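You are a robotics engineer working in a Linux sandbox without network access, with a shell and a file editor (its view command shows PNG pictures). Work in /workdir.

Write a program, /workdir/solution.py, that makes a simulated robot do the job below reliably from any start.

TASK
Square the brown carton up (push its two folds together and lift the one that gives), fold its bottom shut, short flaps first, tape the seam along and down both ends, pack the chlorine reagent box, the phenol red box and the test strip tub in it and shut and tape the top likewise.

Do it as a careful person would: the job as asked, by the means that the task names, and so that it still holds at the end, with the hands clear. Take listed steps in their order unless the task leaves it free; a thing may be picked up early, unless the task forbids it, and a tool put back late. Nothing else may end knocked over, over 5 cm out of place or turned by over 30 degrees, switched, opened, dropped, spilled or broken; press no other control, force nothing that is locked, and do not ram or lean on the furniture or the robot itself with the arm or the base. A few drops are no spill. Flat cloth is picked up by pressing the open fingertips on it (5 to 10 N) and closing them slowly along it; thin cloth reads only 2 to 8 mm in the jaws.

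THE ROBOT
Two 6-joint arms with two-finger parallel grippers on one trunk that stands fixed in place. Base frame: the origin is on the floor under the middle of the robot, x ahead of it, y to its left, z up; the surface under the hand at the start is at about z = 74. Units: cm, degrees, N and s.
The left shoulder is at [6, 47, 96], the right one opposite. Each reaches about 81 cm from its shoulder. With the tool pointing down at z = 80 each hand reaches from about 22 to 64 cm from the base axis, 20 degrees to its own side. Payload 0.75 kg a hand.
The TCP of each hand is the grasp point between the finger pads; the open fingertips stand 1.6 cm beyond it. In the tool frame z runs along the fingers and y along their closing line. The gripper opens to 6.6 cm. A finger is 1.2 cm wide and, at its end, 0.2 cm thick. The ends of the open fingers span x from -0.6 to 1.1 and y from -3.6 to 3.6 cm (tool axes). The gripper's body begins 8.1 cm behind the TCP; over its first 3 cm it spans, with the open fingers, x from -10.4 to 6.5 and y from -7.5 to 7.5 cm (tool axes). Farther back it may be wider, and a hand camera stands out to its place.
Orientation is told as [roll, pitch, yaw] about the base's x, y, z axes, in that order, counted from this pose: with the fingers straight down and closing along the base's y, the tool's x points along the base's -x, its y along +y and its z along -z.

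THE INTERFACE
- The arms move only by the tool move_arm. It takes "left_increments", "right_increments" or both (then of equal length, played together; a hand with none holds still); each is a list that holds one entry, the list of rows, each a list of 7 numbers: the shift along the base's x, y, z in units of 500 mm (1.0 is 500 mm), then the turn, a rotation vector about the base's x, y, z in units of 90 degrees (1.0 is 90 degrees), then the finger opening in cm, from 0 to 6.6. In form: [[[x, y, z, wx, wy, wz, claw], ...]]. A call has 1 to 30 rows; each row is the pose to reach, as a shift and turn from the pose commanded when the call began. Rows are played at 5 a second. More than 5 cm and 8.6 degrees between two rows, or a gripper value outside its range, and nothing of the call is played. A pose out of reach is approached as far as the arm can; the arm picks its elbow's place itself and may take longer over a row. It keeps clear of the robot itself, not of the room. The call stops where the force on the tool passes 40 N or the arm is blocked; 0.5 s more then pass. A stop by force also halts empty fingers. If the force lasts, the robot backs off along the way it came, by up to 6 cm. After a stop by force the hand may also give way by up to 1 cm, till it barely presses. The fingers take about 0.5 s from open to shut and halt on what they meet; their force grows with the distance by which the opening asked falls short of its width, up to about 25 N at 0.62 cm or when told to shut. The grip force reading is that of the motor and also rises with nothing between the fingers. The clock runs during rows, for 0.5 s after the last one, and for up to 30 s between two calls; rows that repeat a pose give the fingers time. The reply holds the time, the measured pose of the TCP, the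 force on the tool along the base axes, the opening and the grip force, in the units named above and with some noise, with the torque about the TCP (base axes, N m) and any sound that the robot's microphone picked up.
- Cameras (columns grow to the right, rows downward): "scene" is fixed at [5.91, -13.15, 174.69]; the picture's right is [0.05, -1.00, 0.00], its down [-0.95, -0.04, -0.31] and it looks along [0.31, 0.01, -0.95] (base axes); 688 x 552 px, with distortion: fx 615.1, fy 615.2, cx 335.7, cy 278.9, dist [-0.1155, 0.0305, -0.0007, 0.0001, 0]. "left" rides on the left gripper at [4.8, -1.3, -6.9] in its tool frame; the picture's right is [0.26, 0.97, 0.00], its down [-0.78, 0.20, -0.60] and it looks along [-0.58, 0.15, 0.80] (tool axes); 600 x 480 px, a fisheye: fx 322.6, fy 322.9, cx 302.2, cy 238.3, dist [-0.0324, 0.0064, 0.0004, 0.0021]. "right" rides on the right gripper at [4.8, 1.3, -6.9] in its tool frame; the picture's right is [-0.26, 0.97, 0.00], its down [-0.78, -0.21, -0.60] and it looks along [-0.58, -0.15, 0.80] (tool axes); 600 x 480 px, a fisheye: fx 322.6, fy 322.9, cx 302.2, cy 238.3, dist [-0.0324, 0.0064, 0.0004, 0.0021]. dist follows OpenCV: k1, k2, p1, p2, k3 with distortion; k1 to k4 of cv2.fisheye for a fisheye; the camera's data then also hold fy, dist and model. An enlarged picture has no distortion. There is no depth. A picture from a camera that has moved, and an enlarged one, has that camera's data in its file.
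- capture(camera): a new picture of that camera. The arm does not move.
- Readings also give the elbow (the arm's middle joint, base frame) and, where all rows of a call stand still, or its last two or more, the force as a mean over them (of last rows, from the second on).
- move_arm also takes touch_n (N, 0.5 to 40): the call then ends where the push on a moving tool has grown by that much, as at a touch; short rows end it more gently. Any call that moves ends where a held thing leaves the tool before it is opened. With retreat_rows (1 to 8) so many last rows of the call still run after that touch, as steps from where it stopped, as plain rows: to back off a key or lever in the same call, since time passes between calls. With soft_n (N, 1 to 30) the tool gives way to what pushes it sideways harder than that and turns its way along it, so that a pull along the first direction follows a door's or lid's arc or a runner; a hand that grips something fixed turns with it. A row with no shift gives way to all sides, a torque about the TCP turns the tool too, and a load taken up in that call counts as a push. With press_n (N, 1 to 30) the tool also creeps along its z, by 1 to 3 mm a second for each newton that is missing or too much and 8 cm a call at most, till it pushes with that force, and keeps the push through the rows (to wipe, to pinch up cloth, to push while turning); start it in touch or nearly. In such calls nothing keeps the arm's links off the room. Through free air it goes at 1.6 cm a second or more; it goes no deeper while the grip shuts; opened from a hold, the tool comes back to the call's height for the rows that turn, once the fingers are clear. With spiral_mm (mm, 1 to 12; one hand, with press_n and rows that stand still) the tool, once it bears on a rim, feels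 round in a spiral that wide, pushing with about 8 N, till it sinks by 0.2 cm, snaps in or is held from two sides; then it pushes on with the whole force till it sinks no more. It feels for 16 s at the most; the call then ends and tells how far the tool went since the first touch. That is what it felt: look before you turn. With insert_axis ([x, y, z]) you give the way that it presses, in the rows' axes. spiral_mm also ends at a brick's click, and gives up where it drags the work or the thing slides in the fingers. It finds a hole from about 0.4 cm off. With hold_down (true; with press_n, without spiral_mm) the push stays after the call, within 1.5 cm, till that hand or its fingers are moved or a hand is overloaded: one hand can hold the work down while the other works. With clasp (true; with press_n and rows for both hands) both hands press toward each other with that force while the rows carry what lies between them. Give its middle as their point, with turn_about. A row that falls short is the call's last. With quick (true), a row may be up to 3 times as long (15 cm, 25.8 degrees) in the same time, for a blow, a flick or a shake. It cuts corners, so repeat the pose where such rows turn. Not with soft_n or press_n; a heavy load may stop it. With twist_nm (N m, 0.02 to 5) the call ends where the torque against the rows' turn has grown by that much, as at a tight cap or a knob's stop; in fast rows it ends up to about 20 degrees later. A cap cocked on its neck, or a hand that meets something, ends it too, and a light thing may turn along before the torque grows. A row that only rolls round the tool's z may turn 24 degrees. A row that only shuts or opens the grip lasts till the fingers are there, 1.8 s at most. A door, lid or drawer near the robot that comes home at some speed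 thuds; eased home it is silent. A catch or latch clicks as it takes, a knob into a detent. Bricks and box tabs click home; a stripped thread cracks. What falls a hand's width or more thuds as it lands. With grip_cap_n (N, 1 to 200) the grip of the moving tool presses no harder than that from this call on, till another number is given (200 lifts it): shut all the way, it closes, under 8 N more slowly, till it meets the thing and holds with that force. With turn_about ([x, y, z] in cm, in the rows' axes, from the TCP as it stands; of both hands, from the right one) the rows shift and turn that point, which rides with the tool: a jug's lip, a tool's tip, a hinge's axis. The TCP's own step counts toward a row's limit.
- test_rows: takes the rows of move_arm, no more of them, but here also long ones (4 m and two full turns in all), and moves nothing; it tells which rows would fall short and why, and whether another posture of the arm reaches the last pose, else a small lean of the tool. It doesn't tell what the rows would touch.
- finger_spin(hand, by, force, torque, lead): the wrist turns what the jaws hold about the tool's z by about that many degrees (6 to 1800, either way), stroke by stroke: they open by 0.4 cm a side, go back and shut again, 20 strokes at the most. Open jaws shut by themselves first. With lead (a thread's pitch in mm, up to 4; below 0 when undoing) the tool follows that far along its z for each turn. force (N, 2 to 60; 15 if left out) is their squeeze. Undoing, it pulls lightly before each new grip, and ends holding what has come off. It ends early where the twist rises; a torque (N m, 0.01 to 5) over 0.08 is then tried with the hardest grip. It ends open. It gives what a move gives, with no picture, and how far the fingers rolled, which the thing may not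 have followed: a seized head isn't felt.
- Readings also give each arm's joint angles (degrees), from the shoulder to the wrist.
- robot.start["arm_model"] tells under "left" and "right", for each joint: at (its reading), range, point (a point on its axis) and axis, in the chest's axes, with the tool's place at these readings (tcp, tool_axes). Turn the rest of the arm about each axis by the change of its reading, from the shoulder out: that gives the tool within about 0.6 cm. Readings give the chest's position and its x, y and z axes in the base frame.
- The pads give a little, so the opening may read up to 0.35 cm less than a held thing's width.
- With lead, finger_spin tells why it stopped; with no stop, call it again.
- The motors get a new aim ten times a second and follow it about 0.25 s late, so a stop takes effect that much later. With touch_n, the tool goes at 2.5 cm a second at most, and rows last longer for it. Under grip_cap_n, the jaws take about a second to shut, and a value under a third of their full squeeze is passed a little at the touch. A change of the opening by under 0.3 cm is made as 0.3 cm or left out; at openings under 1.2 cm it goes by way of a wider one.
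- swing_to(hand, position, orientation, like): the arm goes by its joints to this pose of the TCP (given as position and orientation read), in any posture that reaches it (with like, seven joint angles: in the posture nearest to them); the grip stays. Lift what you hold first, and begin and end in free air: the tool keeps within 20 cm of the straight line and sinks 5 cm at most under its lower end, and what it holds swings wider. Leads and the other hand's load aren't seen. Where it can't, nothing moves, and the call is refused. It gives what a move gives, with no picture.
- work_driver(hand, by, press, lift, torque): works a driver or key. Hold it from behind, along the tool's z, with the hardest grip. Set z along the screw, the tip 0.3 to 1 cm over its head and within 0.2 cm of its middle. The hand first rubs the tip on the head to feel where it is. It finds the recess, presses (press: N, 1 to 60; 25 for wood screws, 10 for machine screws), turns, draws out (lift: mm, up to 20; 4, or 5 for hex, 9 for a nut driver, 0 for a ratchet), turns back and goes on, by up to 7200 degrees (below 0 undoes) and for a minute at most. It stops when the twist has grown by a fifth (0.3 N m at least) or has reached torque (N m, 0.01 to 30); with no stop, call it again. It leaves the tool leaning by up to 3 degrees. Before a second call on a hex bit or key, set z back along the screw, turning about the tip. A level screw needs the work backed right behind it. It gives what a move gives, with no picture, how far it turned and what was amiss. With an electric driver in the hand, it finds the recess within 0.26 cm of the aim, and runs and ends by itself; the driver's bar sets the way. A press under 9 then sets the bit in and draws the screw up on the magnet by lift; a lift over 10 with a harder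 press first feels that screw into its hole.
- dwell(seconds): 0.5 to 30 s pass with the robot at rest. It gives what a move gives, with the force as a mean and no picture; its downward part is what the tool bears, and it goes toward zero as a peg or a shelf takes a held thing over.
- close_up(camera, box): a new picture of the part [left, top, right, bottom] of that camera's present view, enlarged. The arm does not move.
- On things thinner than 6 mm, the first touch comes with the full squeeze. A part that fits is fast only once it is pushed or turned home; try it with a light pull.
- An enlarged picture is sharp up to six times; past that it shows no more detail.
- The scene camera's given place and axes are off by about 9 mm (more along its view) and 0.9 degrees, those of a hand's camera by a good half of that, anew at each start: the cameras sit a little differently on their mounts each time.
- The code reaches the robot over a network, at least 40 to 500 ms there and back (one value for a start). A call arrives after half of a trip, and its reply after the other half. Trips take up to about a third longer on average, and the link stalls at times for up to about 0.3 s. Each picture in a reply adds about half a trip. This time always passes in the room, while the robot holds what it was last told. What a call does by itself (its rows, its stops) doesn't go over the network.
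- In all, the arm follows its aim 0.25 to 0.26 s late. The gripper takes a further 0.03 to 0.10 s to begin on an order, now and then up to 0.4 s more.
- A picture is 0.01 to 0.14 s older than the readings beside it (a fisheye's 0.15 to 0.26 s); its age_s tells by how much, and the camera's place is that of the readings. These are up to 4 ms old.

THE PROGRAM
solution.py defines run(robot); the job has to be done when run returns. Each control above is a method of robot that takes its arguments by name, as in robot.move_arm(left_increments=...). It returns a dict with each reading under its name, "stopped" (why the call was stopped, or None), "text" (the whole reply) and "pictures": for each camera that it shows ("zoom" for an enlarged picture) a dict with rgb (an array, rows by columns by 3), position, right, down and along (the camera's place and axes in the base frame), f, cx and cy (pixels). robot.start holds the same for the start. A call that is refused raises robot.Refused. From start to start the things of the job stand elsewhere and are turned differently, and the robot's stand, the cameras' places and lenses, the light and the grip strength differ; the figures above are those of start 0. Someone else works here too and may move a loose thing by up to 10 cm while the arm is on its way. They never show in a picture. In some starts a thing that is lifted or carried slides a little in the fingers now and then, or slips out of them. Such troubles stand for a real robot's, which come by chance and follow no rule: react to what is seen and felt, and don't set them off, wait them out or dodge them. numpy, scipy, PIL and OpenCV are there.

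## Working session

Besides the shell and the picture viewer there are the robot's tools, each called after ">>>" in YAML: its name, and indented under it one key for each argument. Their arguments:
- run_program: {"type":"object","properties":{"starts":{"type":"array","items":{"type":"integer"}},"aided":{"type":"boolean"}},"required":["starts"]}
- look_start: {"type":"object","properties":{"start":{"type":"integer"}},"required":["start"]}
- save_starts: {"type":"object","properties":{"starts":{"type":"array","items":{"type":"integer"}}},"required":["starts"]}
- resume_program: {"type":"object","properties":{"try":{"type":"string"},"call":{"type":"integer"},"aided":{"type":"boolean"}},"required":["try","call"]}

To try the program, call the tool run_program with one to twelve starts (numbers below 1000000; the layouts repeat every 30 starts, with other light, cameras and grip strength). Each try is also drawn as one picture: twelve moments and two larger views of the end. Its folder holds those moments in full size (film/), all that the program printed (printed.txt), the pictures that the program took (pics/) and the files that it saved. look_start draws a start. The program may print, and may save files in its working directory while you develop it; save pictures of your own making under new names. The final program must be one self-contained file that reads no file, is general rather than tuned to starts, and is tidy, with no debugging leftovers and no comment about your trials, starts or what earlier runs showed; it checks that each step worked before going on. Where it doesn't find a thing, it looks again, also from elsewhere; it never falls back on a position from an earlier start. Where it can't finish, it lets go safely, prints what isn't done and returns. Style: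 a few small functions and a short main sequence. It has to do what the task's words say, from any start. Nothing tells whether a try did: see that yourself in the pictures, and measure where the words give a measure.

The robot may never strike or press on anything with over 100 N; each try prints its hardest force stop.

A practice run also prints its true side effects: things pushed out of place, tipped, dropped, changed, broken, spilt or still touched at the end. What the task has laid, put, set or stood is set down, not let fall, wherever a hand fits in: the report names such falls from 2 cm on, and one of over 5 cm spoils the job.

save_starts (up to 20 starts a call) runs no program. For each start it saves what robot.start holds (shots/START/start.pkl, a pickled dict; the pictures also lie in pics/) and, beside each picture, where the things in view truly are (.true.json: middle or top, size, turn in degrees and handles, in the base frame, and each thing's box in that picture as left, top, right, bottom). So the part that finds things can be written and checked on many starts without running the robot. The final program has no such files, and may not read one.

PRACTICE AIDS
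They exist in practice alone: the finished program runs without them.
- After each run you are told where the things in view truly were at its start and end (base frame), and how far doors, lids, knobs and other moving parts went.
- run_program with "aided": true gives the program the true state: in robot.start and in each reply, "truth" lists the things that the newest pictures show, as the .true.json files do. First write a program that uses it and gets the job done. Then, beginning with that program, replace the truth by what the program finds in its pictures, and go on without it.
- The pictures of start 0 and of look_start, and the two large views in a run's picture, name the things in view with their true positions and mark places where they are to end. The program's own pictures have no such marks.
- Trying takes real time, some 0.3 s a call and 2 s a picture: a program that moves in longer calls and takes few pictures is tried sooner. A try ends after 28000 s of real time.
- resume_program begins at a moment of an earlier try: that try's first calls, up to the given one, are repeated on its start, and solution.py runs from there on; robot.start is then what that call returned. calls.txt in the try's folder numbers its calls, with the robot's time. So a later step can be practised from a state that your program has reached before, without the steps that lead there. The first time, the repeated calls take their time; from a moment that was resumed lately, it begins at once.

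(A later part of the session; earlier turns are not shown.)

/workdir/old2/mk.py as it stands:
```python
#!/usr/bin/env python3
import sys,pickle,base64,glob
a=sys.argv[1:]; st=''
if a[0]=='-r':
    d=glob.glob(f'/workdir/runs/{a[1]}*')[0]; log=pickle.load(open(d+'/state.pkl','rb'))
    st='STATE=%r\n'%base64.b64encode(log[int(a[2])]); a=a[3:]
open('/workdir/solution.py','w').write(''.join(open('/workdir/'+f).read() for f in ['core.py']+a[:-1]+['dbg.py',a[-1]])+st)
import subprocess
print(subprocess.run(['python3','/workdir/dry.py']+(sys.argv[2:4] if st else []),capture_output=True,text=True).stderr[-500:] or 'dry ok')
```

```bash
cd /workdir && sed -n 420,820p job.py; cat main.py
```

```text
    if not carton.hinge:
        watch(rig, carton)
        set_hand(rig.left, 0, SHUT_TIP)
        set_hand(rig.right, OPEN, SHUT_TIP)
        start = (*point(carton.pose, (0, 0.1 - 4.5 * cos(carton.x[3]), 9.3)), carton.x[2], 90, 6)
        roll(rig, carton, 11.35, 7, start, (ACROSS[0] + 1.45, ACROSS[1], TABLE + 12.55, 0, 180, 5))
        carton.stands(*ACROSS, ON_FLAPS)
    true_up(rig, carton)


def turn_over(rig, carton):
    """Stand the carton on its taped bottom."""
    watch(rig, carton)
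    for arm in rig.arms:
        set_hand(arm, 0, SHUT_TIP)
    start = (*carton.x[:2], TABLE + 11.4, wrap(carton.x[2], 90), 180, 5)
    roll(rig, carton, 7.85, 8, start, (*TURNED[:2], TABLE + 6.7, 0, 0, 8))
    carton.stands(*TURNED, ON_BOTTOM)


def ways_to_swivel(rig, carton, stations):
    """For each hand and long flap, the hand's poses at as many of the stations as it reaches."""
    for arm, side in product(rig.arms[::1 if stations[3, 2] < -5 else -1], (-1, 1)):
        hold = vec(side * WIDTH / 2, 0, carton.hinge + FLAP - 1.7), leaning(arm, 12) @ rot(Z, -90 * arm.side)
        way = [within(on_table(*x), *hold) for x in stations]
        yield arm, list(takewhile(lambda pose: arm.reaches(pose, raised(pose, 5.5)), way))


def swivel(rig, carton, goal):
    """Take the carton by a long flap and bring it round to the goal."""
    for slack in (1, 1.2, 1.6, 2, 2.4):
        watch(rig, carton)
        if (np.abs(carton.x[:3] - goal) < slack * vec(1.2, 1.5, 4)).all():
            return
        stations = np.linspace(carton.x[:3], goal, 7)
        arm, way = max(ways_to_swivel(rig, carton, stations), key=lambda choice: len(choice[1]))
        if not way:
            break
        set_hand(arm, 5)
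        hover(rig, carton, {arm: way[0]}, 5.5)
        rig.go(arm, way[0], speed=1.5)
        rig.clench(arm, 0, 15)
        rig.go(arm, *[raised(pose, 0.6) for pose in way], way[-1], speed=1.5, hold=2)
        rig.clench(arm, 5)
        carton.x[:3] = stations[len(way) - 1]
    raise Trouble("the carton does not turn into place")


# ---------------------------------------------------------------- folding

def fold_short_flaps(rig, carton):
    """Bend both short flaps far down into the carton and hold them there, so that they come to rest level."""
    def finger(arm, inward, height):
        axes = leaning(arm, 5) @ rot(Z, -45 * arm.side)
        return carton.facing((0, arm.side * (LENGTH / 2 - inward), height - 0.4), axes)

    for _ in range(3):
        swivel(rig, carton, ACROSS)
        if min(carton.x[4:6]) > 55:
            return
        for arm in rig.arms:
            set_hand(arm, 0, SHUT_TIP)
        hover(rig, carton, {arm: finger(arm, -2.5, 4) for arm in rig.arms}, 10)
        arc = [(4 * sin(angle), 4 * cos(angle)) for angle in range(-30, 121, 15)]
        rig.both(finger, [*arc, (2.6, -3.8), (2.2, -4.4)], speed=1, hold=1)
        rig.wait(25)
        rig.both(finger, [(3.5, -3), (3, 4), (0, 10)], speed=1.5)
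        carton.x[4:6] = 88
    raise Trouble("the short flaps do not stay down")


def fold_long_flaps(rig, carton):
    """Bend the long flaps down one after the other, each against the other hand, and hold them there."""
    def finger(arm, *places):
        inward, height = places[arm is rig.left]
        return carton.facing((0, arm.side * (7.85 - inward), 0.2 + height), leaning(arm, 45))

    arc = [(0.3, 4.6), (1.5, 4.5), (3, 4.3), (4.3, 3.8), (5, 2.8), (5, 1.5), (4.7, 0.2)]
    brace = [0.3, 1, 1.7, 2, 1.7, 1, 0.3]
    swivel(rig, carton, ALONG)
    for _ in range(3):
        if min(carton.x[6:]) > 30:
            return
        for arm in rig.arms:
            set_hand(arm, OPEN, vec(0.2, -3.3 * arm.side, 1.6))
        start = (-2.5, 4.6), (-2.5, 3)
        hover(rig, carton, {arm: finger(arm, *start) for arm in rig.arms}, 10)
        rig.both(finger, [start, *[(place, (more, 3)) for place, more in zip(arc, brace)],
                          *[((4.7 + more, 0.2), place) for place, more in zip(arc, brace)]], speed=0.7, hold=1)
        rig.wait(25)
        rig.both(finger, [(place, place) for place in ((3.5, 2), (2, 5), (-4, 9))], speed=1.5)
        carton.x[6:] = 48
        watch(rig, carton)
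    raise Trouble("the long flaps do not stay down")


# ---------------------------------------------------------------- taping

GUN_AREA = [(40, -52), (46, -62), (34, -42)]
GRASP, ROLLER = vec(-5, -1.75, 2.4), vec(13.75, -4.65, 3)  # in the gun's frame
UPRIGHT = np.column_stack([-Z, X, -Y])  # the gun's axes at work
FLIPPED = rot(Z, 180) @ DOWN  # the hand's axes on the gun, its camera towards the nose
CARRY = vec(38, -50, 101)
# The gun pivots between the pads. The hand's pitch to it when the handle rests on the gripper, and at work:
RESTING, WORKING = 50, 42
CREEP = 4  # how far that pitch grows when the roller is pressed on the far wall
HOLDING = 21  # the force with which the left hand holds the carton down
ASIDES = 1.3, 1.8, 0.8  # how far to the left the roller is aimed, for it gives to the right; in turn from pass to pass


def roller_tip(aside=0):
    return (ROLLER + Z * aside - GRASP) @ rot(Y, -WORKING) @ FLIPPED


def roller(carton, place, lean, pitch=WORKING):
    """The pose of the right hand's tip that puts the gun's roller at this place of the carton."""
    axes = rot(Y, -pitch) @ FLIPPED
    return within(carton.facing(place, rot(Y, -lean) @ UPRIGHT), GRASP - ROLLER + axes @ roller_tip(), axes)


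def carried(arm, pose):
    """The pose at the carrying place for which the wrist is turned as for this one."""
    return CARRY, rot(Z, heading(CARRY - arm.shoulder) - heading(pose[0] - arm.shoulder)) @ pose[1]


def take_gun(rig, gun):
    """Take the gun by the front of its handle, at a height that is felt from the table."""
    arm = rig.right
    search(rig, arm, gun, GUN_AREA)
    set_hand(arm, OPEN)
    holds = [(GRASP - X * 1.5, rot(Z, twist) @ FLIPPED) for twist in (0, 4, -4, 8, -8, 12, -12)]
    reach_for(rig, arm, gun, max(holds, key=lambda hold: abs(arm.solve(gun.at(*hold))[5]) < 168))
    rig.bear(arm, -Z * 3, 3)
    rig.shift(arm, Z * 0.9, gun.pose[1][:, 0] * 2.5, push=ZERO, speed=1.5, hold=1)
    rig.settle(arm)
    grip(rig, arm, gun)
    gun.home = gun.home or arm.pose
    arm.load, arm.load_at = Z * 4.4, vec(5, -2.5, 4)


def over_home(home, ahead, height, lean=0):
    """The hand's pose ahead of the one in which the gun lies on the table and above it, leaning back."""
    return within(home, (ahead, 0, -height), rot(Y, lean))


def lift_gun(rig, gun):
    arm, start = rig.right, rig.right.aim
    rig.go(arm, over_home(start, 1, 6), over_home(start, 2, 20, 20), speed=1.5)
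    rig.swing({arm: carried(arm, start)}, speed=2.5)
    check_held(arm, gun)


def return_gun(rig, gun):
    """Lay the gun down where it was taken. Its nose comes down first."""
    arm = rig.right
    rise(rig, *rig.arms, height=98)
    arm.tip = ZERO
    rig.swing({arm: (CARRY, DOWN)}, speed=2.5)
    rig.swing({arm: carried(arm, gun.home)}, speed=2.5)
    rig.swing({arm: over_home(gun.home, 2, 18, 20)}, speed=2.5)
    rig.go(arm, over_home(gun.home, 2.8, 10, 20), over_home(gun.home, 0.8, 5, 10), speed=0.8)
    arm.load = ZERO
    rig.go(arm, over_home(gun.home, -0.7, 1.5), over_home(gun.home, -0.7, 0), speed=0.8, hold=2)
    check_held(arm, gun)
    rig.clench(arm, OPEN)
    gun.home = None
    rig.go(arm, backed(arm.aim, 12), hold=2)


@contextmanager
def wielding(rig, gun):
    """Take the gun up for some work, and lay it back whether that succeeds or not."""
    take_gun(rig, gun)
    try:
        lift_gun(rig, gun)
        yield
    finally:
        if has(rig.right, gun):
            return_gun(rig, gun)
        rig.right.load = ZERO


def hold_shut(rig, carton):
    """Press the long flaps down at the near end, a finger of the left hand on each."""
    def fingers(height):
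        return carton.facing((-8, 0, height), rot(Y, -20) @ rot(Z, 180) @ DOWN)

    arm = rig.left
    set_hand(arm, OPEN, SHUT_TIP)
    hover(rig, carton, {arm: fingers(5)}, 3)
    for opening, height in ((OPEN, 4), (5.6, 3), (4.8, 1.8), (4.8, 0.8)):
        arm.grip = opening if min(carton.x[6:]) < 75 else OPEN  # on an earlier strip the fingers would slide
        rig.go(arm, fingers(height), speed=0.6)
    rig.bear(arm, -Z * HOLDING, 3)


def set_gun(rig, carton):
    """With the gun's plate against the carton's side, turn the hand to its working pitch."""
    arm = rig.right
    rig.swing({arm: (CARRY, DOWN)}, speed=2.5)
    set_hand(arm, 0, roller_tip())
    rig.swing({arm: roller(carton, (1, -20, -1), 5, RESTING + 8)}, speed=2.5)
    rig.go(arm, roller(carton, (1, -12, -3), 5, RESTING), speed=2, hold=1)
    rig.settle(arm)
    rig.clench(arm, 0, 10)
    rig.go(arm, roller(carton, (1, -10.6, -3), 5, WORKING - CREEP), speed=1, hold=2)
    rig.clench(arm, 0)
    rig.go(arm, roller(carton, (3, -13, -3), 5), roller(carton, (14.5, -13, -4), 9), speed=1.5)


def clear_gun(rig, carton):
    """Take the gun up and off to the right, and only then let go of the flaps."""
    (left, right), (middle, axes) = rig.arms, carton.facing(ZERO, np.eye(3))
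    along, across, height = (right.aim[0] - middle) @ axes
    out = [(point((middle, axes), (1.12 * along, across, z)), right.aim[1]) for z in (height + 0.5, 4.5)]
    rig.go(right, *out, roller(carton, (along / 2, -18, 6), 15), push=ZERO, speed=2)
    rig.shift(left, Z * 6, Y * 10 + Z, push=ZERO)


def roll_wall(rig, carton, end, force, stations):
    """Roll over the far (1) or the near (-1) end wall, through these heights and leans of the roller.

    Gives what was heard on the way to the wall, and then to each of them.
    """
    def wall(off, height, lean):
        return roller(carton, (end * (12.7 + off), 0, height), lean)

    (left, right), out = rig.arms, carton.facing(ZERO, np.eye(3))[1][:, 0] * end
    for off in (1.2, 2, 2.8):
        rig.go(right, wall(off, *stations[0]), speed=1, hold=1)
        if right.error[2] < 0.4:  # or else the gun's nose hangs on the edge
            break
    depth, heard = force * (0.26 if end > 0 else 0.1), [rig.listen()]  # the gun gives in the fingers
    for station in stations:
        rig.move({right: [wall(-depth, *station)], left: [left.aim]},
                 push={right: -out * force, left: out * 3 - Z * HOLDING}, speed=0.4, hold=2)
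        heard.append(rig.listen())
    rig.move({right: [wall(0.3, *stations[-1])], left: [left.aim]}, push={right: ZERO, left: -Z * HOLDING}, speed=0.5)
    return heard


def tape_far_end(rig, carton):
    """Begin the strip halfway down the far wall. Where the roller leaves the bottom's strip, the tape snaps first."""
    rig.go(rig.right, roller(carton, (14.5, 0, -5), 9), speed=1.5, hold=1)
    rig.settle(rig.right)
    *_, low, high = roll_wall(rig, carton, 1, 8.5, [(-5.5, -2), (-2.5, 2), (0, 5)])
    if low[-1:] != ["rip"] or "snap" in high or ("snap" not in low and carton.hinge == ON_BOTTOM):
        raise Trouble("the tape does not stick to the far end")


def flatten(rig):
    """Press the roller on the flaps. Held loosely, the gun turns back till its roller lies flat."""
    arm = rig.right
    rig.bear(arm, -Z * 8, 4)
    rig.clench(arm, 0, 10)
    rig.clench(arm, 0)


def tape_seam(rig, carton):
    """Roll the tape on along the seam, the left hand making way. Gives the roller's height there."""
    def seam(along, height, lean=11):
        return roller(carton, (along, 0, height), lean)

    def finger(*place):
        return carton.facing(place, leaning(left, 45) @ rot(Z, 135))

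    left, right = rig.arms
    rig.go(right, seam(12.8, 2.6, 9), seam(11.6, 3.7), seam(9.2, 3.7), speed=0.6, hold=1)
    flatten(rig)
    top = right.aim[0][2] - TABLE - carton.hinge
    rig.go(right, seam(1, top), speed=0.4, hold=1)
    rig.go(left, raised(left.aim, 3), finger(-8, 12, 5), push=ZERO)
    rig.go(right, seam(-10, top), speed=0.4, hold=1)
    carton.x[6:], left.grip = 90, 0
    rig.go(left, finger(5, 12, 5), finger(5, 3.5, 3), finger(5, 3.5, 1), speed=2)
    rig.bear(left, -Z * HOLDING, 3)
    rig.go(right, seam(-11.6, top), speed=0.4, hold=1)
    rig.go(right, seam(-11.6, top + 0.6), push=ZERO, speed=0.5)
    rig.go(right, seam(-12, top + 0.8, 50), seam(-13.6, top, 55), speed=1.2)
    heard = rig.listen()
    if len(heard) < 5 or "snap" in heard:
        raise Trouble("the tape does not stick to the seam")
    return top


def tape_near_end(rig, carton, top):
    """Carry the strip on down the near wall."""
    for force in (7.5, 8.5, 9):
        early, high, low = roll_wall(rig, carton, -1, force, [(top - 3.5, 57), (top - 6.6, 57)])
        heard = high or low[:1]
        if "snap" in early + heard:
            break
        if heard and rig.right.error[2] < 1.2:
            return
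    raise Trouble("the tape does not go on down the near end")


def lay_strip(rig, carton, gun):
    """Lay one strip up the far end, along the seam and down the near end."""
    hold_shut(rig, carton)
    set_gun(rig, carton)
    rig.right.tip = roller_tip(ASIDES[carton.passes % len(ASIDES)])
    carton.passes += 1
    try:
        check_held(rig.right, gun)
        tape_far_end(rig, carton)
        tape_near_end(rig, carton, tape_seam(rig, carton))
        carton.taped = True
    finally:
        clear_gun(rig, carton)


def tape(rig, carton, gun):
    """Tape the upper flaps shut. A gun that has slipped from the hand is brought back to its place."""
    watch(rig, carton)
    while gun.home or not carton.taped:
        with wielding(rig, gun):
            if not carton.taped:
                lay_strip(rig, carton, gun)
    watch(rig, carton, afresh=True)
    carton.taped = min(carton.x[6:]) > 75
    if not carton.taped:
        raise Trouble("the tape does not hold the flaps down")


# ---------------------------------------------------------------- packing

FLOOR = 0.75  # of the carton, over the table
SLANT = rot(Y, -26) @ DOWN  # at this lean the gripper fits between the long flaps


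def filled(rig, carton):
    """Look into the carton. Gives the area, in square cm, that is bluer than its brown floor."""
    arm = rig.left
    rig.swing({arm: aimed(arm, vec(*carton.x[:2] - (1, 0), TABLE + 4), rot(Y, 10) @ leaning(arm, 12), 27)}, hold=2)
    view, = rig.look(arm)
    floor = np.stack(np.meshgrid(np.arange(-7, 7, 0.5), np.arange(-10.5, 10.5, 0.5), 2), -1)[:, :, 0]
    blue = sample(view.colours[..., 2], view.project(point(carton.pose, floor)))
    return np.sum(blue > 2 * np.median(blue) + 0.025) / 4


def lower_in(rig, carton, item, stations):
    """Lower the item in the hand into the carton at the first of these places along it, and go on to the others.

    The gripper is nearly as long as the carton, so the item in the hand has to shove another to the end.
    """
    def inside(along, height, across=2.5):
        return carton.facing((along, -across, FLOOR + height - carton.hinge), rot(Z, -90) @ SLANT)

    arm = rig.left
    rig.shift(arm, Z * 23)
    rig.swing({arm: inside(0, 26, 3.3)}, speed=3, hold=2)
    check_held(arm, item)
    check_stayed(rig, carton, rig.right)
    rig.settle(arm)
    rig.go(arm, inside(0, 9.5, 3.3), inside(stations[0], 8.5), speed=1.5, hold=1)
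    rig.settle(arm)
    rig.go(arm, *[inside(along, 5) for along in stations], inside(stations[-1], max(item.nape + 0.3, 3.7)),
           speed=0.8, hold=2)
    rig.clench(arm, item.width + 1)
    rig.go(arm, inside(stations[-1], 7), inside(0, 9.5, 3.3), inside(0, 21, 3.3), speed=2)


def pack(rig, carton, items, stations):
    """Pack the first of these items."""
    item = items[0]
    for _ in range(3):
        swivel(rig, carton, TURNED)
        area = filled(rig, carton)
        if area > carton.filled_before.setdefault(item.name, area) + 6:
            return
        clear_table(rig, carton, items)
        item.x[2] *= not item.round
        withdraw(rig, rig.right)
        spot = vec(max(0, item.length / 2 - 3.2), 0, item.nape)
        holds = [(rot(Z, flip) @ spot, rot(Z, flip) @ SLANT) for flip in (0, 180)]
        with holding(rig, rig.left, item, min(holds, key=lambda hold: abs(backed(item.at(*hold), 10)[0][0] - 41))):
            lower_in(rig, carton, item, stations)
    raise Trouble(f"the {item.name} is not in the carton")


def work(rig, carton, items, gun):
    return [("find the carton", calibrate, carton),
            ("set the items aside", clear_table, carton, items),
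            ("slide the carton into place", drag, carton),
            ("square the carton up", square, carton),
            ("stand the carton bottom up", stand, carton),
            ("fold the short bottom flaps", fold_short_flaps, carton),
            ("fold the long bottom flaps", fold_long_flaps, carton),
            ("tape the bottom", tape, carton, gun),
            ("turn the carton over", turn_over, carton),
            ("pack the chlorine reagent box", pack, carton, items, [-3]),
            ("pack the phenol red box", pack, carton, items[1:], [3, -3.4, 3.3]),
            ("pack the test strip tub", pack, carton, items[2:], [-2.4, -1.9]),
            ("fold the short top flaps", fold_short_flaps, carton),
            ("fold the long top flaps", fold_long_flaps, carton),
            ("tape the top", tape, carton, gun)]


def recover(rig):
    """Let go and get clear."""
    for arm in rig.arms:
        with suppress(Trouble):
            rig.clench(arm, OPEN)
            rig.go(arm, backed(arm.aim, 2.5), push=ZERO)
    with suppress(Trouble):
        withdraw(rig, *rig.arms)


def attempt(rig, step, *things):
    """Do a step, and begin it anew where it fails."""
    for remaining in (3, 2, 1, 0):
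        try:
            return step(rig, *things)
        except Trouble:
            recover(rig)
            if not remaining:
                raise


def run(robot):
    rig = Rig(robot)
    steps = work(rig, Carton(), contents(), Gun())
    for i, (_, step, *things) in enumerate(steps):
        try:
            attempt(rig, step, *things)
        except (Trouble, robot.Refused) as trouble:
            print(f"Stopped, because {trouble}. Not done:", "; ".join(name for name, *_ in steps[i:]))
            return
```

```bash
cd /workdir && cat x1.py && for s in 2 4 6 9 10 12 16; do echo "#### $s"; ./tl 127_start$s 0 2000 200 | awk '/== 7|== 14/{on=1} /== 8|== end/{on=0} on' | grep -E 'w2\.' | awk '{print}' | grep -vE ' p(0|1|-1) ' | sed -E 's/\[[-0-9. ]+\] e\[/e[/; s/C\[[-0-9. ]+\] //' | awk 'BEGIN{ORS=" "} {for(i=1;i<=NF;i++) if($i~/^p[0-9]/) p=$i; else if($i~/^k-?[0-9]/) k=$i; else if($i~/^w2/) w=$i; print p "/" substr(k,2)} END{print "\n"}'; done
```

```text
_pl=Rig.play
def pl(rig,tracks,*a,**k):
    _pl(rig,tracks,*a,**k); st=traceback.extract_stack()
    fs=[f for f in st if f.name in ('roll_wall','tape_seam','flatten','clear_gun','tape_far_end','set_gun','take_gun','lay_strip','lift_gun','return_gun')]
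    if fs and not any(f.name in('settle','search','bear','recover','reach_for') for f in st) and 'blue tape gun' in D.known and rig.right in tracks and D.things[0].hinge:
        c=D.things[0]; F=c.facing(ZERO,np.eye(3)); o=f'{(fs[-1].line or "")[4:30]}|'; arm=rig.right
        o+=f" {((arm.pose[0]-F[0])@F[1]).round(1)} e{(arm.error@F[1]).round(1)}"
        gtrue(rig,o+f" T{D.last['right_ft_torque'][1]} F{norm(vec(*D.last['right_force'])):.0f} C{(true_x(c)-c.x[:3]+getattr(D,'gauge',0)).round(1)}")
    fs=[f for f in st if f.name=='lower_in']
    if fs and not any(f.name in('settle','search','pick','swivel') for f in st) and 'brown carton' in D.known:
        c=D.things[0]; F=c.facing(ZERO,np.eye(3)); arm=rig.left; t=true_x(c); T=on_table(*t[:2],wrap(t[2],90))
        o=f'{(fs[-1].line or "")[4:26]}| {((arm.pose[0]-F[0])@F[1]+Z*c.hinge).round(1)} e{(arm.error@F[1]).round(1)} F{np.round(D.last["left_force"])} w{arm.width} C{(t-c.x[:3]).round(1)}'
        for it in D.things[1:4]:
            k=D.known[it.name]; p=(vec(*k['centre'])-T[0])@T[1]
            if norm(p[:2])<13: o+=f" {it.name[:2]}{p.round(1)}y{wrap(k['yaw']-t[2],180):.0f}t{k['tilt']}"
        say(o,flaps().replace('bb=90','').replace('fb=90','').replace('lb=90','').replace('rb=90',''),D.heard[:] or ''); D.heard.clear()


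Rig.play=pl

#### 2
/-12 p49/-1 p48/-1 p49/-0 p49/-0 p48/-1 p49/-0 p39/-1 p40/-1 p39/-1 p39/-1 p39/-1 p39/11 p39/11 p39/10 p48/0 p48/0 p47/0 p45/10 p45/10 p45/11 p46/1 p46/1 p46/0 p43/12 p43/12 p43/12 p46/3 p46/3 p46/3 p46/3 p46/3 p29/1 p29/-0 p49/-0 p49/-1 p49/-0 p49/-1 p49/-1 p49/-1 p40/-1 p40/-1 p40/-1 p40/-1 p40/-1 p39/10 p40/10 p40/10 p48/-0 p49/0 p48/-1 p46/-1 p47/-1 p46/-1 p47/-1 p46/-0 p46/-1 p47/-1 p43/-9 p42/-10 p43/-10 p43/-8 p47/-7 p47/-7 p46/-7 p47/-6 p28/-0 p28/-1 p49/-0 p49/-0 p49/-0 p49/-1 p49/-0 p49/-1 p39/-1 p39/-1 p40/-1 p39/-1 p39/-1 p49/-1 p49/-0 p49/-1 p27/-1 p27/-1 p48/-1 p48/-0 p48/-0 p49/-1 p48/-0 p48/-0 p40/-1 p40/-1 p40/-0 p40/-0 p40/-0 p40/9 p39/10 p39/9 p47/0 p47/0 p47/-0 p45/-1 p45/-1 p44/-1 p45/-1 p44/-1 p44/-1 p45/-1 p45/-1 p42/-9 p41/-9 p39/-9 p40/-8 p40/-7 p46/-5 p46/-5 p45/-5 p28/-2 
 #### 4
/-1 p49/-0 p49/-1 p50/-0 p49/-1 p50/-1 p49/-1 p40/-1 p40/-1 p40/-1 p40/-1 p40/-1 p40/7 p41/7 p41/7 p43/-1 p43/-1 p43/-1 p42/-1 p43/-1 p42/-1 p42/-1 p42/-1 p42/-1 p43/-1 p41/-3 p42/-4 p42/-4 p43/-3 p43/-4 p49/-0 p49/-1 p49/-0 p27/-0 p27/-1 p27/1 p49/-0 p49/-1 p49/-1 p49/-1 p49/-1 p49/-1 p40/-1 p40/-1 p40/-1 p40/-1 p40/-1 p41/-1 p43/-1 p49/-1 p28/-0 p49/0 p49/-1 p49/-0 p49/-1 p49/-1 p49/-1 p39/-1 p39/-1 p40/-1 p39/-1 p40/-1 p42/-1 p49/-1 p49/-1 p28/-0 p28/-0 p49/-0 p48/-0 p48/-0 p49/-1 p49/-1 p49/-1 p40/-1 p40/-1 p41/-1 p41/-1 p40/-1 p41/7 p40/7 p41/6 p42/-1 p43/-1 p43/-0 p41/-1 p41/-1 p41/-2 p42/-1 p42/-1 p42/-1 p42/-1 p40/-3 p41/-4 p42/-5 p43/-3 p44/-3 p49/-0 p48/-0 p48/0 p27/-0 
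 #### 6
/-1 /-2 p49/-1 p49/-0 p49/-0 p49/-1 p49/-0 p49/-0 p39/-1 p39/-1 p40/0 p39/-0 p39/-0 p40/7 p39/7 p39/7 p41/-0 p42/0 p42/0 p41/-1 p41/-0 p41/-0 p41/0 p45/-0 p45/-1 p42/0 p43/-0 p42/-1 p41/-6 p41/-7 p41/-7 p46/-1 p45/-1 p49/-0 p49/-1 p49/-1 p27/-1 p27/-0 p49/-0 p48/-1 p49/-1 p49/-0 p48/-0 p49/-0 p39/-0 p39/-1 p38/-0 p39/-0 p39/-0 p39/8 p39/8 p39/8 p42/0 p42/0 p42/-0 p40/-0 p40/-0 p40/-1 p40/-0 p40/-1 p40/-0 p40/-1 p39/-2 p39/-3 p39/-4 p42/-2 p41/-2 p48/-0 p48/-1 p48/-1 p27/-0 p27/-0 
 #### 9
/1 p49/0 p48/0 p49/0 p49/0 p49/-1 p48/-1 p40/-1 p40/-1 p40/-1 p39/-0 p40/-1 p40/8 p39/8 p40/8 p45/-0 p45/-0 p46/-0 p46/-0 p46/0 p45/-0 p45/-1 p46/0 p46/0 p46/-1 p44/-5 p44/-6 p44/-6 p48/-4 p49/-4 p48/-3 p48/-3 p48/-3 p27/1 p27/1 p49/1 p49/-0 p48/0 p48/-0 p48/0 p49/-0 p39/-0 p39/-0 p39/-0 p39/-0 p39/-0 p39/8 p39/9 p39/8 p45/0 p45/-1 p45/-0 p44/0 p44/-1 p44/-0 p44/-1 p45/-0 p45/-0 p45/-0 p43/-6 p43/-6 p43/-6 p48/-4 p49/-4 p49/-3 p49/-3 p49/-3 p28/0 
 #### 10
p49/-1 p49/-1 p49/-1 p49/-0 p48/-0 p49/-0 p40/-0 p40/-0 p40/-1 p40/-0 p39/-0 p39/11 p39/11 p39/11 p48/0 p48/0 p48/-0 p43/-0 p42/0 p42/-0 p43/-0 p42/-1 p43/-0 p48/-0 p48/-0 p48/-0 p28/-1 p49/-0 p50/-1 p50/-0 p49/-1 p49/-1 p49/-0 p39/-0 p38/-0 p38/-0 p38/-0 p38/-0 p38/10 p38/11 p38/10 p48/0 p48/0 p48/0 p47/-0 p47/-0 p47/-0 p47/0 p48/-0 p48/-0 p47/-1 p44/-9 p44/-9 p44/-9 p47/-6 p47/-6 p47/-6 p47/-6 p47/-7 p27/-1 p27/-1 p49/-1 p49/0 p48/-0 p48/-1 p49/-0 p49/-1 p39/-0 p40/-1 p40/-0 p39/0 p40/-1 p49/-0 p49/-1 p48/-1 p28/-0 p28/-0 p49/-1 p49/-0 p49/-0 p49/-1 p48/-0 p48/-0 p41/-1 p40/-0 p40/-1 p40/-0 p41/-0 p41/-0 p41/-0 p40/10 p40/10 p40/10 p47/0 p47/0 p47/0 p43/-0 p43/-0 p43/-0 p43/-1 p43/-0 p42/-0 p48/-1 p48/-1 p48/-1 p28/-1 p50/-1 p49/-1 p50/-0 p49/-0 p49/-0 p49/-0 p39/0 p39/-1 p39/-0 p40/-1 p40/-1 p39/10 p39/10 p39/10 p47/-0 p47/0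 p47/0 p45/-0 p45/-1 p45/-1 p45/-0 p44/-1 p44/-1 p44/-1 p43/-8 p41/-9 p42/-8 p48/-4 p48/-4 p48/-4 p48/-4 p48/-3 p27/-1 
 #### 12
p38/-0 p39/-0 p39/0 p39/-0 p39/-0 p48/-0 p40/-1 p39/-0 p40/-1 p39/-0 p40/-1 p40/8 p40/8 p40/8 p46/0 p46/1 p46/0 p45/-0 p44/-1 p44/-0 p44/-1 p44/-0 p44/-0 p47/-0 p48/-0 p48/-0 p28/-0 p28/-4 p35/-0 p36/-0 p36/-0 p36/-0 p37/-0 p38/-0 p30/-0 p2/0 p2/0 p29/-0 p32/0 p32/-0 p32/-0 p32/0 p34/-1 p30/-0 p2/-0 p12/0 p19/-0 p29/-0 p29/-0 p30/-0 p32/-1 p30/0 p3/-0 
 #### 16
/-5 p49/-0 p49/-1 p49/-1 p48/-0 p49/-0 p48/-1 p40/-0 p40/-1 p43/0 p43/-0 p43/-1 p43/7 p43/7 p43/7 p47/0 p46/0 p46/0 p45/-0 p45/-0 p45/-1 p45/-0 p45/-1 p45/-0 p45/-1 p43/-7 p43/-8 p43/-8 p49/-4 p49/-4 p49/-1 p48/-1 p49/-1 p26/-1 p26/-1 p50/-0 p50/-0 p50/-1 p50/-1 p50/0 p50/-0 p39/-0 p39/0 p39/-0 p39/-0 p39/-1 p50/-1 p50/-1 p50/-0 p27/-1 p27/-1 p27/-1 p27/-1 p48/-0 p49/-0 p49/-0 p49/-0 p49/-0 p48/-1 p40/-0 p40/-1 p40/-0 p40/-0 p40/0 p49/-1 p48/-1 p48/-0 p27/-0 p27/-1 p49/-1 p50/-1 p49/-1 p49/-1 p49/-0 p49/-1 p40/-0 p40/-0 p45/-1 p44/-1 p44/-1 p44/7 p44/8 p44/8 p46/0 p46/-0 p46/-0 p45/-1 p45/-0 p44/-1 p45/-0 p45/-1 p45/-1 p45/-1 p42/-6 p41/-7 p42/-7 p48/-4 p48/-4 p49/-3 p49/-3 p48/-3 p27/-1 p27/-1 
 
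```

```bash
cd /workdir && ls -lt old2 | head -40; grep -l "WORKING" old*/* | head -30; grep -h -E "RESTING, WORKING|^PITCH|^HANG|^WORKING" old*/* | sort | uniq -c; cat dry.py | head -60
```

```text
total 468
-rw-r--r-- 1 agent agent 34644 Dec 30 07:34 job_127.py
-rw-r--r-- 1 agent agent 33807 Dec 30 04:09 job_125.py
-rw-r--r-- 1 agent agent 13263 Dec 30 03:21 core_120.py
-rw-r--r-- 1 agent agent 32913 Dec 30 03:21 job_120.py
-rw-r--r-- 1 agent agent 17057 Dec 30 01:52 see_114.py
-rw-r--r-- 1 agent agent 32343 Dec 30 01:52 job_114.py
-rw-r--r-- 1 agent agent 16766 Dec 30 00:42 see_113.py
-rw-r--r-- 1 agent agent 31578 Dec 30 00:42 job_113.py
-rw-r--r-- 1 agent agent 29640 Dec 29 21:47 job_unflipped.py
-rw-r--r-- 1 agent agent   509 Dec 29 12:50 off.py
-rw-r--r-- 1 agent agent  1866 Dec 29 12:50 dry.py
-rwxr-xr-x 1 agent agent   522 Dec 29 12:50 mk.py
-rw-r--r-- 1 agent agent  3577 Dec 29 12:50 dbg.py
-rw-r--r-- 1 agent agent  8114 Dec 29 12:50 x.py
-rw-r--r-- 1 agent agent  3788 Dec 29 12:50 see.py
-rw-r--r-- 1 agent agent 12534 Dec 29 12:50 core.py
-rw-r--r-- 1 agent agent  1258 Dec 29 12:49 an18.py
-rw-r--r-- 1 agent agent   607 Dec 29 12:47 an17.py
-rw-r--r-- 1 agent agent   993 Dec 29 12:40 e45.py
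-rw-r--r-- 1 agent agent   659 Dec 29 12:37 an16.py
-rw-r--r-- 1 agent agent   945 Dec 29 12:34 an15.py
-rw-r--r-- 1 agent agent  3059 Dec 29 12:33 an14.py
-rw-r--r-- 1 agent agent  2616 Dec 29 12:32 an13.py
-rw-r--r-- 1 agent agent  1471 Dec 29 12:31 an12.py
-rw-r--r-- 1 agent agent   798 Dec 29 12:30 an11.py
-rw-r--r-- 1 agent agent  1984 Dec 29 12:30 an10.py
-rw-r--r-- 1 agent agent   797 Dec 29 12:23 e44.py
-rw-r--r-- 1 agent agent   727 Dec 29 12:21 an9.py
-rw-r--r-- 1 agent agent   687 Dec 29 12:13 e43.py
-rw-r--r-- 1 agent agent   783 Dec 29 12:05 e42.py
-rw-r--r-- 1 agent agent  1164 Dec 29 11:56 e41.py
-rw-r--r-- 1 agent agent   920 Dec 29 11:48 e40.py
-rw-r--r-- 1 agent agent  1255 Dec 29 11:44 e39.py
-rw-r--r-- 1 agent agent   260 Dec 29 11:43 an8.py
-rw-r--r-- 1 agent agent   959 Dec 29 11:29 e38.py
-rw-r--r-- 1 agent agent   700 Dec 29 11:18 e37.py
-rw-r--r-- 1 agent agent   812 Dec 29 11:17 an7.py
-rw-r--r-- 1 agent agent   833 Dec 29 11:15 e36.py
-rw-r--r-- 1 agent agent   150 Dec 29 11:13 e35.py
old2/job_113.py
old2/job_114.py
old2/job_120.py
old2/job_125.py
old2/job_127.py
old2/job_unflipped.py
      1     rig.go(arm, *[roller(carton, (1, -10.8, -2), 5, pitch) for pitch in np.linspace(RESTING, WORKING - CREEP, 7)],
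      1 RESTING, WORKING = 36.5, -15
      5 RESTING, WORKING = 50, 42
"""Runs solution.py against a mock that only follows the commands."""
import sys,pickle,glob,os,io,json,contextlib,numpy as np,runpy
os.makedirs('/tmp/dry',exist_ok=True); os.chdir('/tmp/dry')
for s in (sys.argv[1:] or ['12']):
    g=runpy.run_path('/workdir/solution.py'); g=g['run'].__globals__; vec=g['vec']
    st=pickle.load(open(f'/workdir/shots/{int(s)%30}/start.pkl','rb')); known=json.load(open('/workdir/v/layouts.json'))[str(int(s)%30)]
    class Mock:
        Refused=ZeroDivisionError
        def __init__(s): s.start=dict(st,truth=[])
        def __getattr__(s,n):
            def f(**k):
                for v in (k.get('left_increments'),k.get('right_increments')):
                    if v:
                        a=np.vstack([np.zeros(7),v[0]]); r=g['Rotation'].from_rotvec(a[:,3:6]*90,degrees=True)
                        assert np.linalg.norm(np.diff(a[:,:3],axis=0),axis=1).max()*50<5 and np.degrees((r[1:]*r[:-1].inv()).magnitude()).max()<8.6,'row too long'
                return dict(s.start,stopped=None,text='',pictures=dict(st['pictures'],zoom=st['pictures']['scene']))
            return f
    rd=g['Arm'].read
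    def read(s,r):
        if not hasattr(s,'joints'): return rd(s,r)
        s.q=s.joints; s.width=s.grip or getattr(g['D'],'width',0)
    g['Arm'].read=read
    def find(th,views,*a,**k):
        if not th.x[:2].any(): th.x[:3]=known[th.name]
        if hasattr(th,'width'): g['D'].width=th.width
        if th.name=='carton' and len(th.x)==4 and g['D'].calls>getattr(g['D'],'bore',1e9): th.x[:3]=44.2,-1,-2
        import traceback
        if th.name=='carton' and len(th.x)==4 and th.x[3]<6 and 'square' in [f.name for f in traceback.extract_stack()]:
            g['D'].sq=getattr(g['D'],'sq',0)+1
            if g['D'].sq>3: th.x[3]=10
        return 0
    g['Thing'].find=find
    g['Thing'].stayed=lambda *a:True
    def guesses(th,views,*a): find(th,views); return [th.x]
    g['Thing'].guesses=guesses
    def bear(rig,arm,force,most,**k): rig.go(arm,push=force); g['D'].bore=g['D'].calls
    g['Rig'].bear=bear
    g['Rig'].look=lambda s,*c:[]
    g['fit']=lambda v,m,x,*a,**k:(np.array(x,float),1)
    g['keep']=lambda *a,**k:0; g['snap']=g['scene']=g['gtrue']=lambda *a,**k:0; g['STRICT']=1
    if os.path.exists('/workdir/dry_extra.py'): exec(open('/workdir/dry_extra.py').read())
    o=io.StringIO()
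    g['LOG']=o
    try:
        with contextlib.redirect_stdout(o): g['run'](Mock())
    finally:
        L=o.getvalue().split('\n'); bad=[l for l in L if any(w in l for w in ('CRASH','RANGE','TROUBLE','GAVE','CLEAR'))]
        if os.environ.get('VERBOSE'): print(o.getvalue())
        print(s,'dry',[l for l in L if '==' in l][-1:],*bad[:5],sep='\n ' if bad else ' ')
```

```bash
cd /workdir && cat mk.py dbg.py dry_extra.py x10.py; nproc
```

```text
#!/usr/bin/env python3
"""mk.py [-r TRY STEP] [-l LAST] [-s] [extra.py]"""
import sys,pickle,base64,glob,subprocess
a=sys.argv[1:]; tail='FIRST,LAST=0,99\n'; first=0; last=99; st=''; ex=''; dry=[]
while a:
    k=a.pop(0)
    if k=='-r':
        d=glob.glob(f'/workdir/runs/{a.pop(0)}*')[0]; tag=a.pop(0); tag=int(tag) if tag.isdigit() else tag; b=pickle.load(open(d+'/state.pkl','rb'))[tag]
        first=tag if isinstance(tag,int) else 99; st+='STATE=%r\n'%base64.b64encode(b); print('resume',d.split('/')[-1],'call',pickle.loads(b)[2]); dry=[d.split('start')[-1]]
    elif k=='-l': last=int(a.pop(0))
    elif k=='-t': st+='TRACE=%r\n'%a.pop(0).split(',')
    elif k=='-c': st+='CAP=%d\n'%int(a.pop(0))
    elif k=='-s': st+='STRICT=1\n'
    else: ex+=open(k).read()
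src=''.join(open('/workdir/'+f).read() for f in ('core.py','see.py','job.py','main.py','dbg.py'))+ex+f'FIRST,LAST={first},{last}\n'+st
open('/workdir/solution.py','w').write(src)
r=subprocess.run(['python3','/workdir/dry.py']+dry,capture_output=True,text=True); print(r.stdout[-1500:],r.stderr[-1200:])

# ---- dev harness
import pickle, base64, time, traceback, sys
from PIL import Image
np.set_printoptions(precision=2,suppress=True,linewidth=200)
class D: known={}; fresh=set(); base=0; calls=0; log={}; last=None; t=0; finds=0; heard=[]; shots=0
LOG=sys.stdout if 'dry' in __import__('os').getcwd() else open('log.txt','w')
def say(*a): print(f'[{D.base+D.calls}]',' '.join(' '.join(str(x) for x in a).split()).replace('[ ','[').replace('. ',' ').replace('.]',']').replace(' ]',']'),file=LOG,flush=True)
class Spy:
    def __init__(s,r): s.r=r; s.start=r.start; s.Refused=r.Refused; s.see(r.start)
    def see(s,r):
        if 'truth' in r: D.known.update({t['name']:t for t in r['truth']}); D.fresh={t['name'] for t in r['truth']}
        if 'left_position' in r: D.last={k:v for k,v in r.items() if k!='pictures'}
        h=[l[7:] for l in r.get('text','').split('\n') if l.startswith('heard')]; D.heard+=h
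        if r.get('stopped'): say('STOP',r['stopped'][:130])
        elif ' short' in r.get('text',''): say('TEXT',[l[:200] for l in r['text'].split('\n') if 'short' in l])
    def __getattr__(s,n):
        def f(**k):
            r=getattr(s.r,n)(**k); D.calls+=1
            if D.calls>globals().get('CAP',1e9): say('CAP'); raise SystemExit
            s.see(r); return r
        return f
def flaps():
    fl={}
    for n,t in D.known.items():
        n=n.split()
        if n[0]=='brown' and 'now' in t:
            k=''.join(w[0] for w in n[2:]); fl['W' if k[1]=='w' else k[:2]]=180-t['now'] if k=='bw' else t['now']
    return ' '.join(f'{k}={v:.0f}' for k,v in sorted(fl.items()) if abs(v)>0.7)
def true_x(th):
    t=D.known.get({'carton':'brown carton','tape gun':'blue tape gun'}.get(th.name,th.name))
    if not t: return None
    if th.name!='carton': return vec(*t['centre'][:2],t['yaw'])
    if len(th.x)==4: return vec(*t['centre'][:2],t['yaw']+90)
    l,r=(D.known.get(f'brown carton {s} wall') for s in ('left','right'))
    if l and r:
        l,r=vec(*l['centre']),vec(*r['centre']); return vec(*(l+r)[:2]/2,th.x[2]+wrap(heading(l-r)-90-th.x[2],180))
def line(tag='',*arms):
    o=tag
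    for a in arms: o+=f" {a.name[0].upper()}{a.pose[0].round(1)} e{a.error.round(1)} F{np.round(D.last[a.name+'_force'])}"+(f" w{a.width}" if a.grip<6.6 else '')
    t=D.known.get('brown carton'); h=D.heard[:]; D.heard.clear()
    say(o,f"C{t['centre']} y{t['yaw']:.0f} t{t['tilt']}" if t else '',flaps(),h or '')
def keep(file,views,**k):
    pickle.dump(dict(views=[(dict(v.lens,rgb=cv2.imencode('.jpg',v.lens['rgb'],[1,95])[1]),v.arm.name,v.q,v.arm.errors) for v in views],whites={v.arm.name:v.arm.whites[:15] for v in views},known=D.known,**k),open(file+'.pkl','wb'))
_fit=fit
def fit(*a,**k):
    x,D.support=_fit(*a,**k)
    D.fitx=x; D.best=max(getattr(D,'best',0),D.support)
    if len(x)>20: say('calib',D.support.round(2),len(a[0]),'L',x[3:18].round(1),'R',x[18:].round(1)); keep('calib',a[0])
    return x,D.support
_find=Thing.find
def find(th,views,*a,**k):
    x0=th.x.copy(); n=f'f{D.base+D.calls:04d}'; keep(n,views,name=th.name,x=x0,hinge=getattr(th,'hinge',None)); D.best=0
    try: r=_find(th,views,*a,**k)
    except Trouble: say('NOT FOUND',th.name,round(float(D.best),2),true_x(th)); raise
    t=true_x(th); d='?' if t is None else np.r_[th.x[:2]-t[:2],0 if 'tub' in th.name else wrap(th.x[2]-t[2])].round(1)
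    if th.name=='carton' and t is not None: D.gauge=vec(*d[:2],0)
    say('find',th.name[:6],''.join(v.arm.name[0] for v in views),th.x.round(1),'err',d,f's{D.best:.2f} moved {r:.1f}',flaps() if th.name=='carton' else '',*[h for h in D.heard if '=' in h]); D.heard[:]=[h for h in D.heard if '=' not in h]; return r
Thing.find=find
_stayed=Thing.stayed
def stayed(th,views):
    keep(f'f{D.base+D.calls:04d}',views,name=th.name,x=th.x,hinge=getattr(th,'hinge',None)); r=_stayed(th,views)
    if not r or D.support<0.7: say('stayed',r,round(float(D.support),2),(D.fitx-th.x).round(1))
    return r
Thing.stayed=stayed
_recover=recover
def recover(rig):
    e=sys.exc_info()[1]; say('TROUBLE',e,[f.name for f in traceback.extract_tb(e.__traceback__)][1:4] if e else ''); line('',*rig.arms)
    if globals().get('STRICT'): raise SystemExit
    _recover(rig)
_play=Rig.play
def play(rig,tracks,*a,**k):
    for arm,rows in tracks.items():
        for q in rows:
            if (q<JOINT_RANGE[:,0]-3).any() or (q>JOINT_RANGE[:,1]+3).any(): say('RANGE',arm.name,q.round(0),[f.name for f in traceback.extract_stack()][-5:-1]); break
    _play(rig,tracks,*a,**k); st=traceback.extract_stack(); fs=[f for f in st if f.name in TRACE]
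    if fs and 'brown carton' in D.known and not any(f.name in ('withdraw','swing','settle','rise') for f in st):
        f=fs[-1]; c=D.things[0]; t=true_x(c); P=c.pose; o=f'{f.name[:6]}:{(f.line or "")[4:22]}|'
        for arm in tracks: o+=f" {arm.name[0].upper()}{((arm.pose[0]-P[0])@P[1]).round(2)} e{(arm.error@P[1]).round(1)} F{np.round(D.last[arm.name+'_force'])}"+(f" w{arm.width}" if arm.grip<6.6 else '')
        h=D.heard[:]; D.heard.clear(); tt=D.known['brown carton']
        say(o,'C',np.r_[((vec(*t[:2],74)-P[0])@P[1])[:2],wrap(t[2]-c.x[2])].round(1) if t is not None else '',f"z{tt['centre'][2]} t{tt['tilt']}",flaps(),h or '')
Rig.play=play; TRACE=()
def snap(rig,c,name=None,at=None,half=90):
    v=rig.look(c)[0]; p=v.lens
    if at is not None:
        u,w=v.project(vec(*at)); H,W=p['rgb'].shape[:2]; hv=half*H/W; u=np.clip(u,half,W-half); w=np.clip(w,hv,H-hv)
        p=rig.robot.close_up(camera=c.name,box=[int(u-half),int(w-hv),int(u+half),int(w+hv)])['pictures']['zoom']
    if name is None: name=f'a{D.shots:02d}'; D.shots+=1
    Image.fromarray(p['rgb']).save(name+'.png'); keep(name,[v]); return v
def mark(rig,things,tag):
    st=([{k:v for k,v in o.__dict__.items() if k not in('model','robot','stand','left','right','arms')} for o in (rig.left,rig.right,rig,*things)],D.known,D.base+D.calls,D.last)
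    D.log[tag]=pickle.dumps(st); pickle.dump(D.log,open('state.pkl','wb'))
def run(robot):
    st=pickle.loads(base64.b64decode(STATE)) if 'STATE' in globals() else None
    if st and 'left_position' not in robot.start: robot.start=dict(st[3],**robot.start)
    robot=Spy(robot); rig=Rig(robot); carton,items,gun=Carton(),contents(),Gun(); things=[carton,*items,gun]
    if st:
        for o,d in zip((rig.left,rig.right,rig,*things),[d for d in st[0] if set(d)!={'errors'}]): o.__dict__.update(d)
        D.known,D.base=st[1],st[2]; carton.taped=getattr(carton,'taped',False); carton.passes=getattr(carton,'passes',0); rig.sounds=[]
        if len(carton.x)==7: carton.x=np.insert(carton.x,3,88); carton.spread=np.r_[carton.spread,12]
        if len(carton.x)>4: carton.model=standing(carton.hinge)
    D.rig,D.things=rig,things
    steps=work(rig,carton,items,gun)
    try:
        for i,(name,step,*args) in enumerate(steps):
            if i<FIRST: continue
            mark(rig,things,i); say(f'== {i} {name} t={D.last["clock"]:.0f}')
            if i>LAST: break
            attempt(rig,step,*args)
        else: mark(rig,things,len(steps)); say(f'== end t={D.last["clock"]:.0f}')
        if 'extra' in globals(): extra(rig,carton,items,gun)
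    except Trouble as e: say('GAVE UP',e)
    except SystemExit: pass
    except Exception:
        if LOG is sys.stdout: raise
        say('CRASH',traceback.format_exc()[-900:]); print('crash')
def scene(rig,tag=None):
    p=rig.robot.capture(camera='scene')['pictures']['scene']
    Image.fromarray(p['rgb']).save(f's{D.shots:02d}.png'); D.shots+=1
    if tag is not None: line(tag,*rig.arms)
def gtrue(rig,tag=''):
    """hold parameters from the truth"""
    arm=rig.right; g=D.known['blue tape gun']; p,R=arm.pose_at(arm.q); off=getattr(D,'gauge',ZERO)
    c=R.T@(vec(*g['centre'])+off-p); h=R.T@(vec(*g['handles'][0])+off-p)
    F=D.things[0].facing(ZERO,np.eye(3)); d=unit(c-h); n=unit(np.cross(d,Y)); n=n if n[2]<0 else -n
    x=rot(n,-11)@d; y=np.cross(n,x); G=np.column_stack([x,y,n]); tcp=vec(0,0,2.9)-G.T@c
    say(tag,f"p{np.degrees(np.arcsin(G[2,0])):.0f} k{-np.degrees(np.arcsin(G[1,0])):.0f}",(tcp-GRASP).round(1),'ro',((p+R@(c+G@(ROLLER-Z*2.9))-F[0])@F[1]).round(1),f"w{arm.width}",'' if 'blue tape gun' in D.fresh else 'STALE',D.heard[:] or ''); D.heard.clear()
    return tcp,G.T
_filled=filled
def filled(rig,carton):
    _l=rig.look; vs=[]; rig.look=lambda *a: vs.extend(_l(*a)) or vs
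    a=_filled(rig,carton); del rig.look; keep(f'fill{D.base+D.calls:04d}',vs,x=carton.x); t=true_x(carton); o=''
    if t is not None:
        T=on_table(*t[:2],wrap(t[2],90))
        for it in D.things[1:4]:
            k=D.known[it.name]; p=(vec(*k['centre'])-T[0])@T[1]
            if norm(p[:2])<13: o+=f" {it.name[:2]}{p.round(1)}y{wrap(k['yaw']-t[2],180):.0f}t{k['tilt']}"
    say('filled',a,o); return a
_bear=Rig.bear
def bear(rig,arm,force,most):
    _bear(rig,arm,force,most); f=traceback.extract_stack()[-2].name
    if f in('take_gun','loosen','stop_left_fold','drag'): D.heard.append(f'{f[:4]}{arm.name[0]}={arm.pose[0][2]-74:.2f}')
Rig.bear=bear
_pl=g['_play']
def pl(rig,tracks,*a,**k):
    import traceback
    who=[f.name for f in traceback.extract_stack()]
    if 'swing' in who:
      for arm,rows in tracks.items():
        for q in rows:
            pose=arm.pose_at(q); P=np.vstack([g['point'](pose,g['BODY']),g['point'](pose,[[0,3.4,1.6],[0,-3.4,1.6]])]); x,y,z=P.T
            lim=79.5 if 'calibrate' in who else 79.2
            if z.min()<lim or ((x<19)&(z<84.2)).any() or ((x>61)&(y<10)&(z<75+(x-59)*1.3)).any():
                g['say']('CLEAR',arm.name,who[-5:-2],pose[0].round(1),z.min().round(1),x.min().round(1),x.max().round(1)); break
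    return _pl(rig,tracks,*a,**k)
g['_play']=pl

_pl2=g['_play']
def pl2(rig,tracks,*a,**k):
    import traceback
    who=[f.name for f in traceback.extract_stack()]; c=g['D'].things[0]
    if 'swing' in who and c.x[:2].any():
      B=c.model.shape(c.x).reshape(-1,3); Bl=(B-c.pose[0])@c.pose[1]; lo,hi=Bl.min(0)-0.8,Bl.max(0)+0.8
      for arm,rows in tracks.items():
        for q in rows:
            pose=arm.pose_at(q); w=arm.grip/2+0.2
            P=np.vstack([g['point'](pose,g['edge_points'](g['BODY'][None]).reshape(-1,3)),g['point'](pose,[[0,s*w,z] for s in(1,-1) for z in (1.6,-2,-5)])]); P=(P-c.pose[0])@c.pose[1]
            if ((P>lo)&(P<hi)).all(1).any(): g['say']('CLEAR carton',arm.name,who[-6:-2],pose[0].round(1)); break
    return _pl2(rig,tracks,*a,**k)
g['_play']=pl2

_rw=g['roll_wall']
def rw(rig,carton,end,*a):
    h=_rw(rig,carton,end,*a); return [[],[],['snap','rip'],[]] if end>0 else [[],['rip'],[]]
g['roll_wall']=rw; g['Rig'].listen=lambda rig:['rip']*6
def filled(rig,carton):
    arm=rig.left; rig.swing({arm: g['aimed'](arm, vec(*carton.x[:2] - (1, 0), 78), g['rot'](g['Y'], 10) @ g['leaning'](arm, 12), 27)})
    g['D'].fl=getattr(g['D'],'fl',0)+1
    return (0 if g['D'].fl%2 else 20)
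g['filled']=filled

def tape_shots(rig,carton):
    c=carton; top=c.facing(ZERO,np.eye(3)); left,right=rig.arms
    for arm,loc,f,i in ((right,(-11,0,-3),55,20),(right,(11,0,-3),-35,50),(left,(0,0,0),0,20)):
        t=point(top,loc)
        for d in (24,28,33):
            pose=aimed(arm,t,rot(Y,-f)@leaning(arm,i),d)
            if fits(arm,pose): rig.swing({arm:pose},hold=2); snap(rig,arm,at=t,half=170); withdraw(rig,arm); break

_to=turn_over
def turn_over(rig,carton): tape_shots(rig,carton); _to(rig,carton)
def extra(rig,carton,items,gun): tape_shots(rig,carton)
2
```

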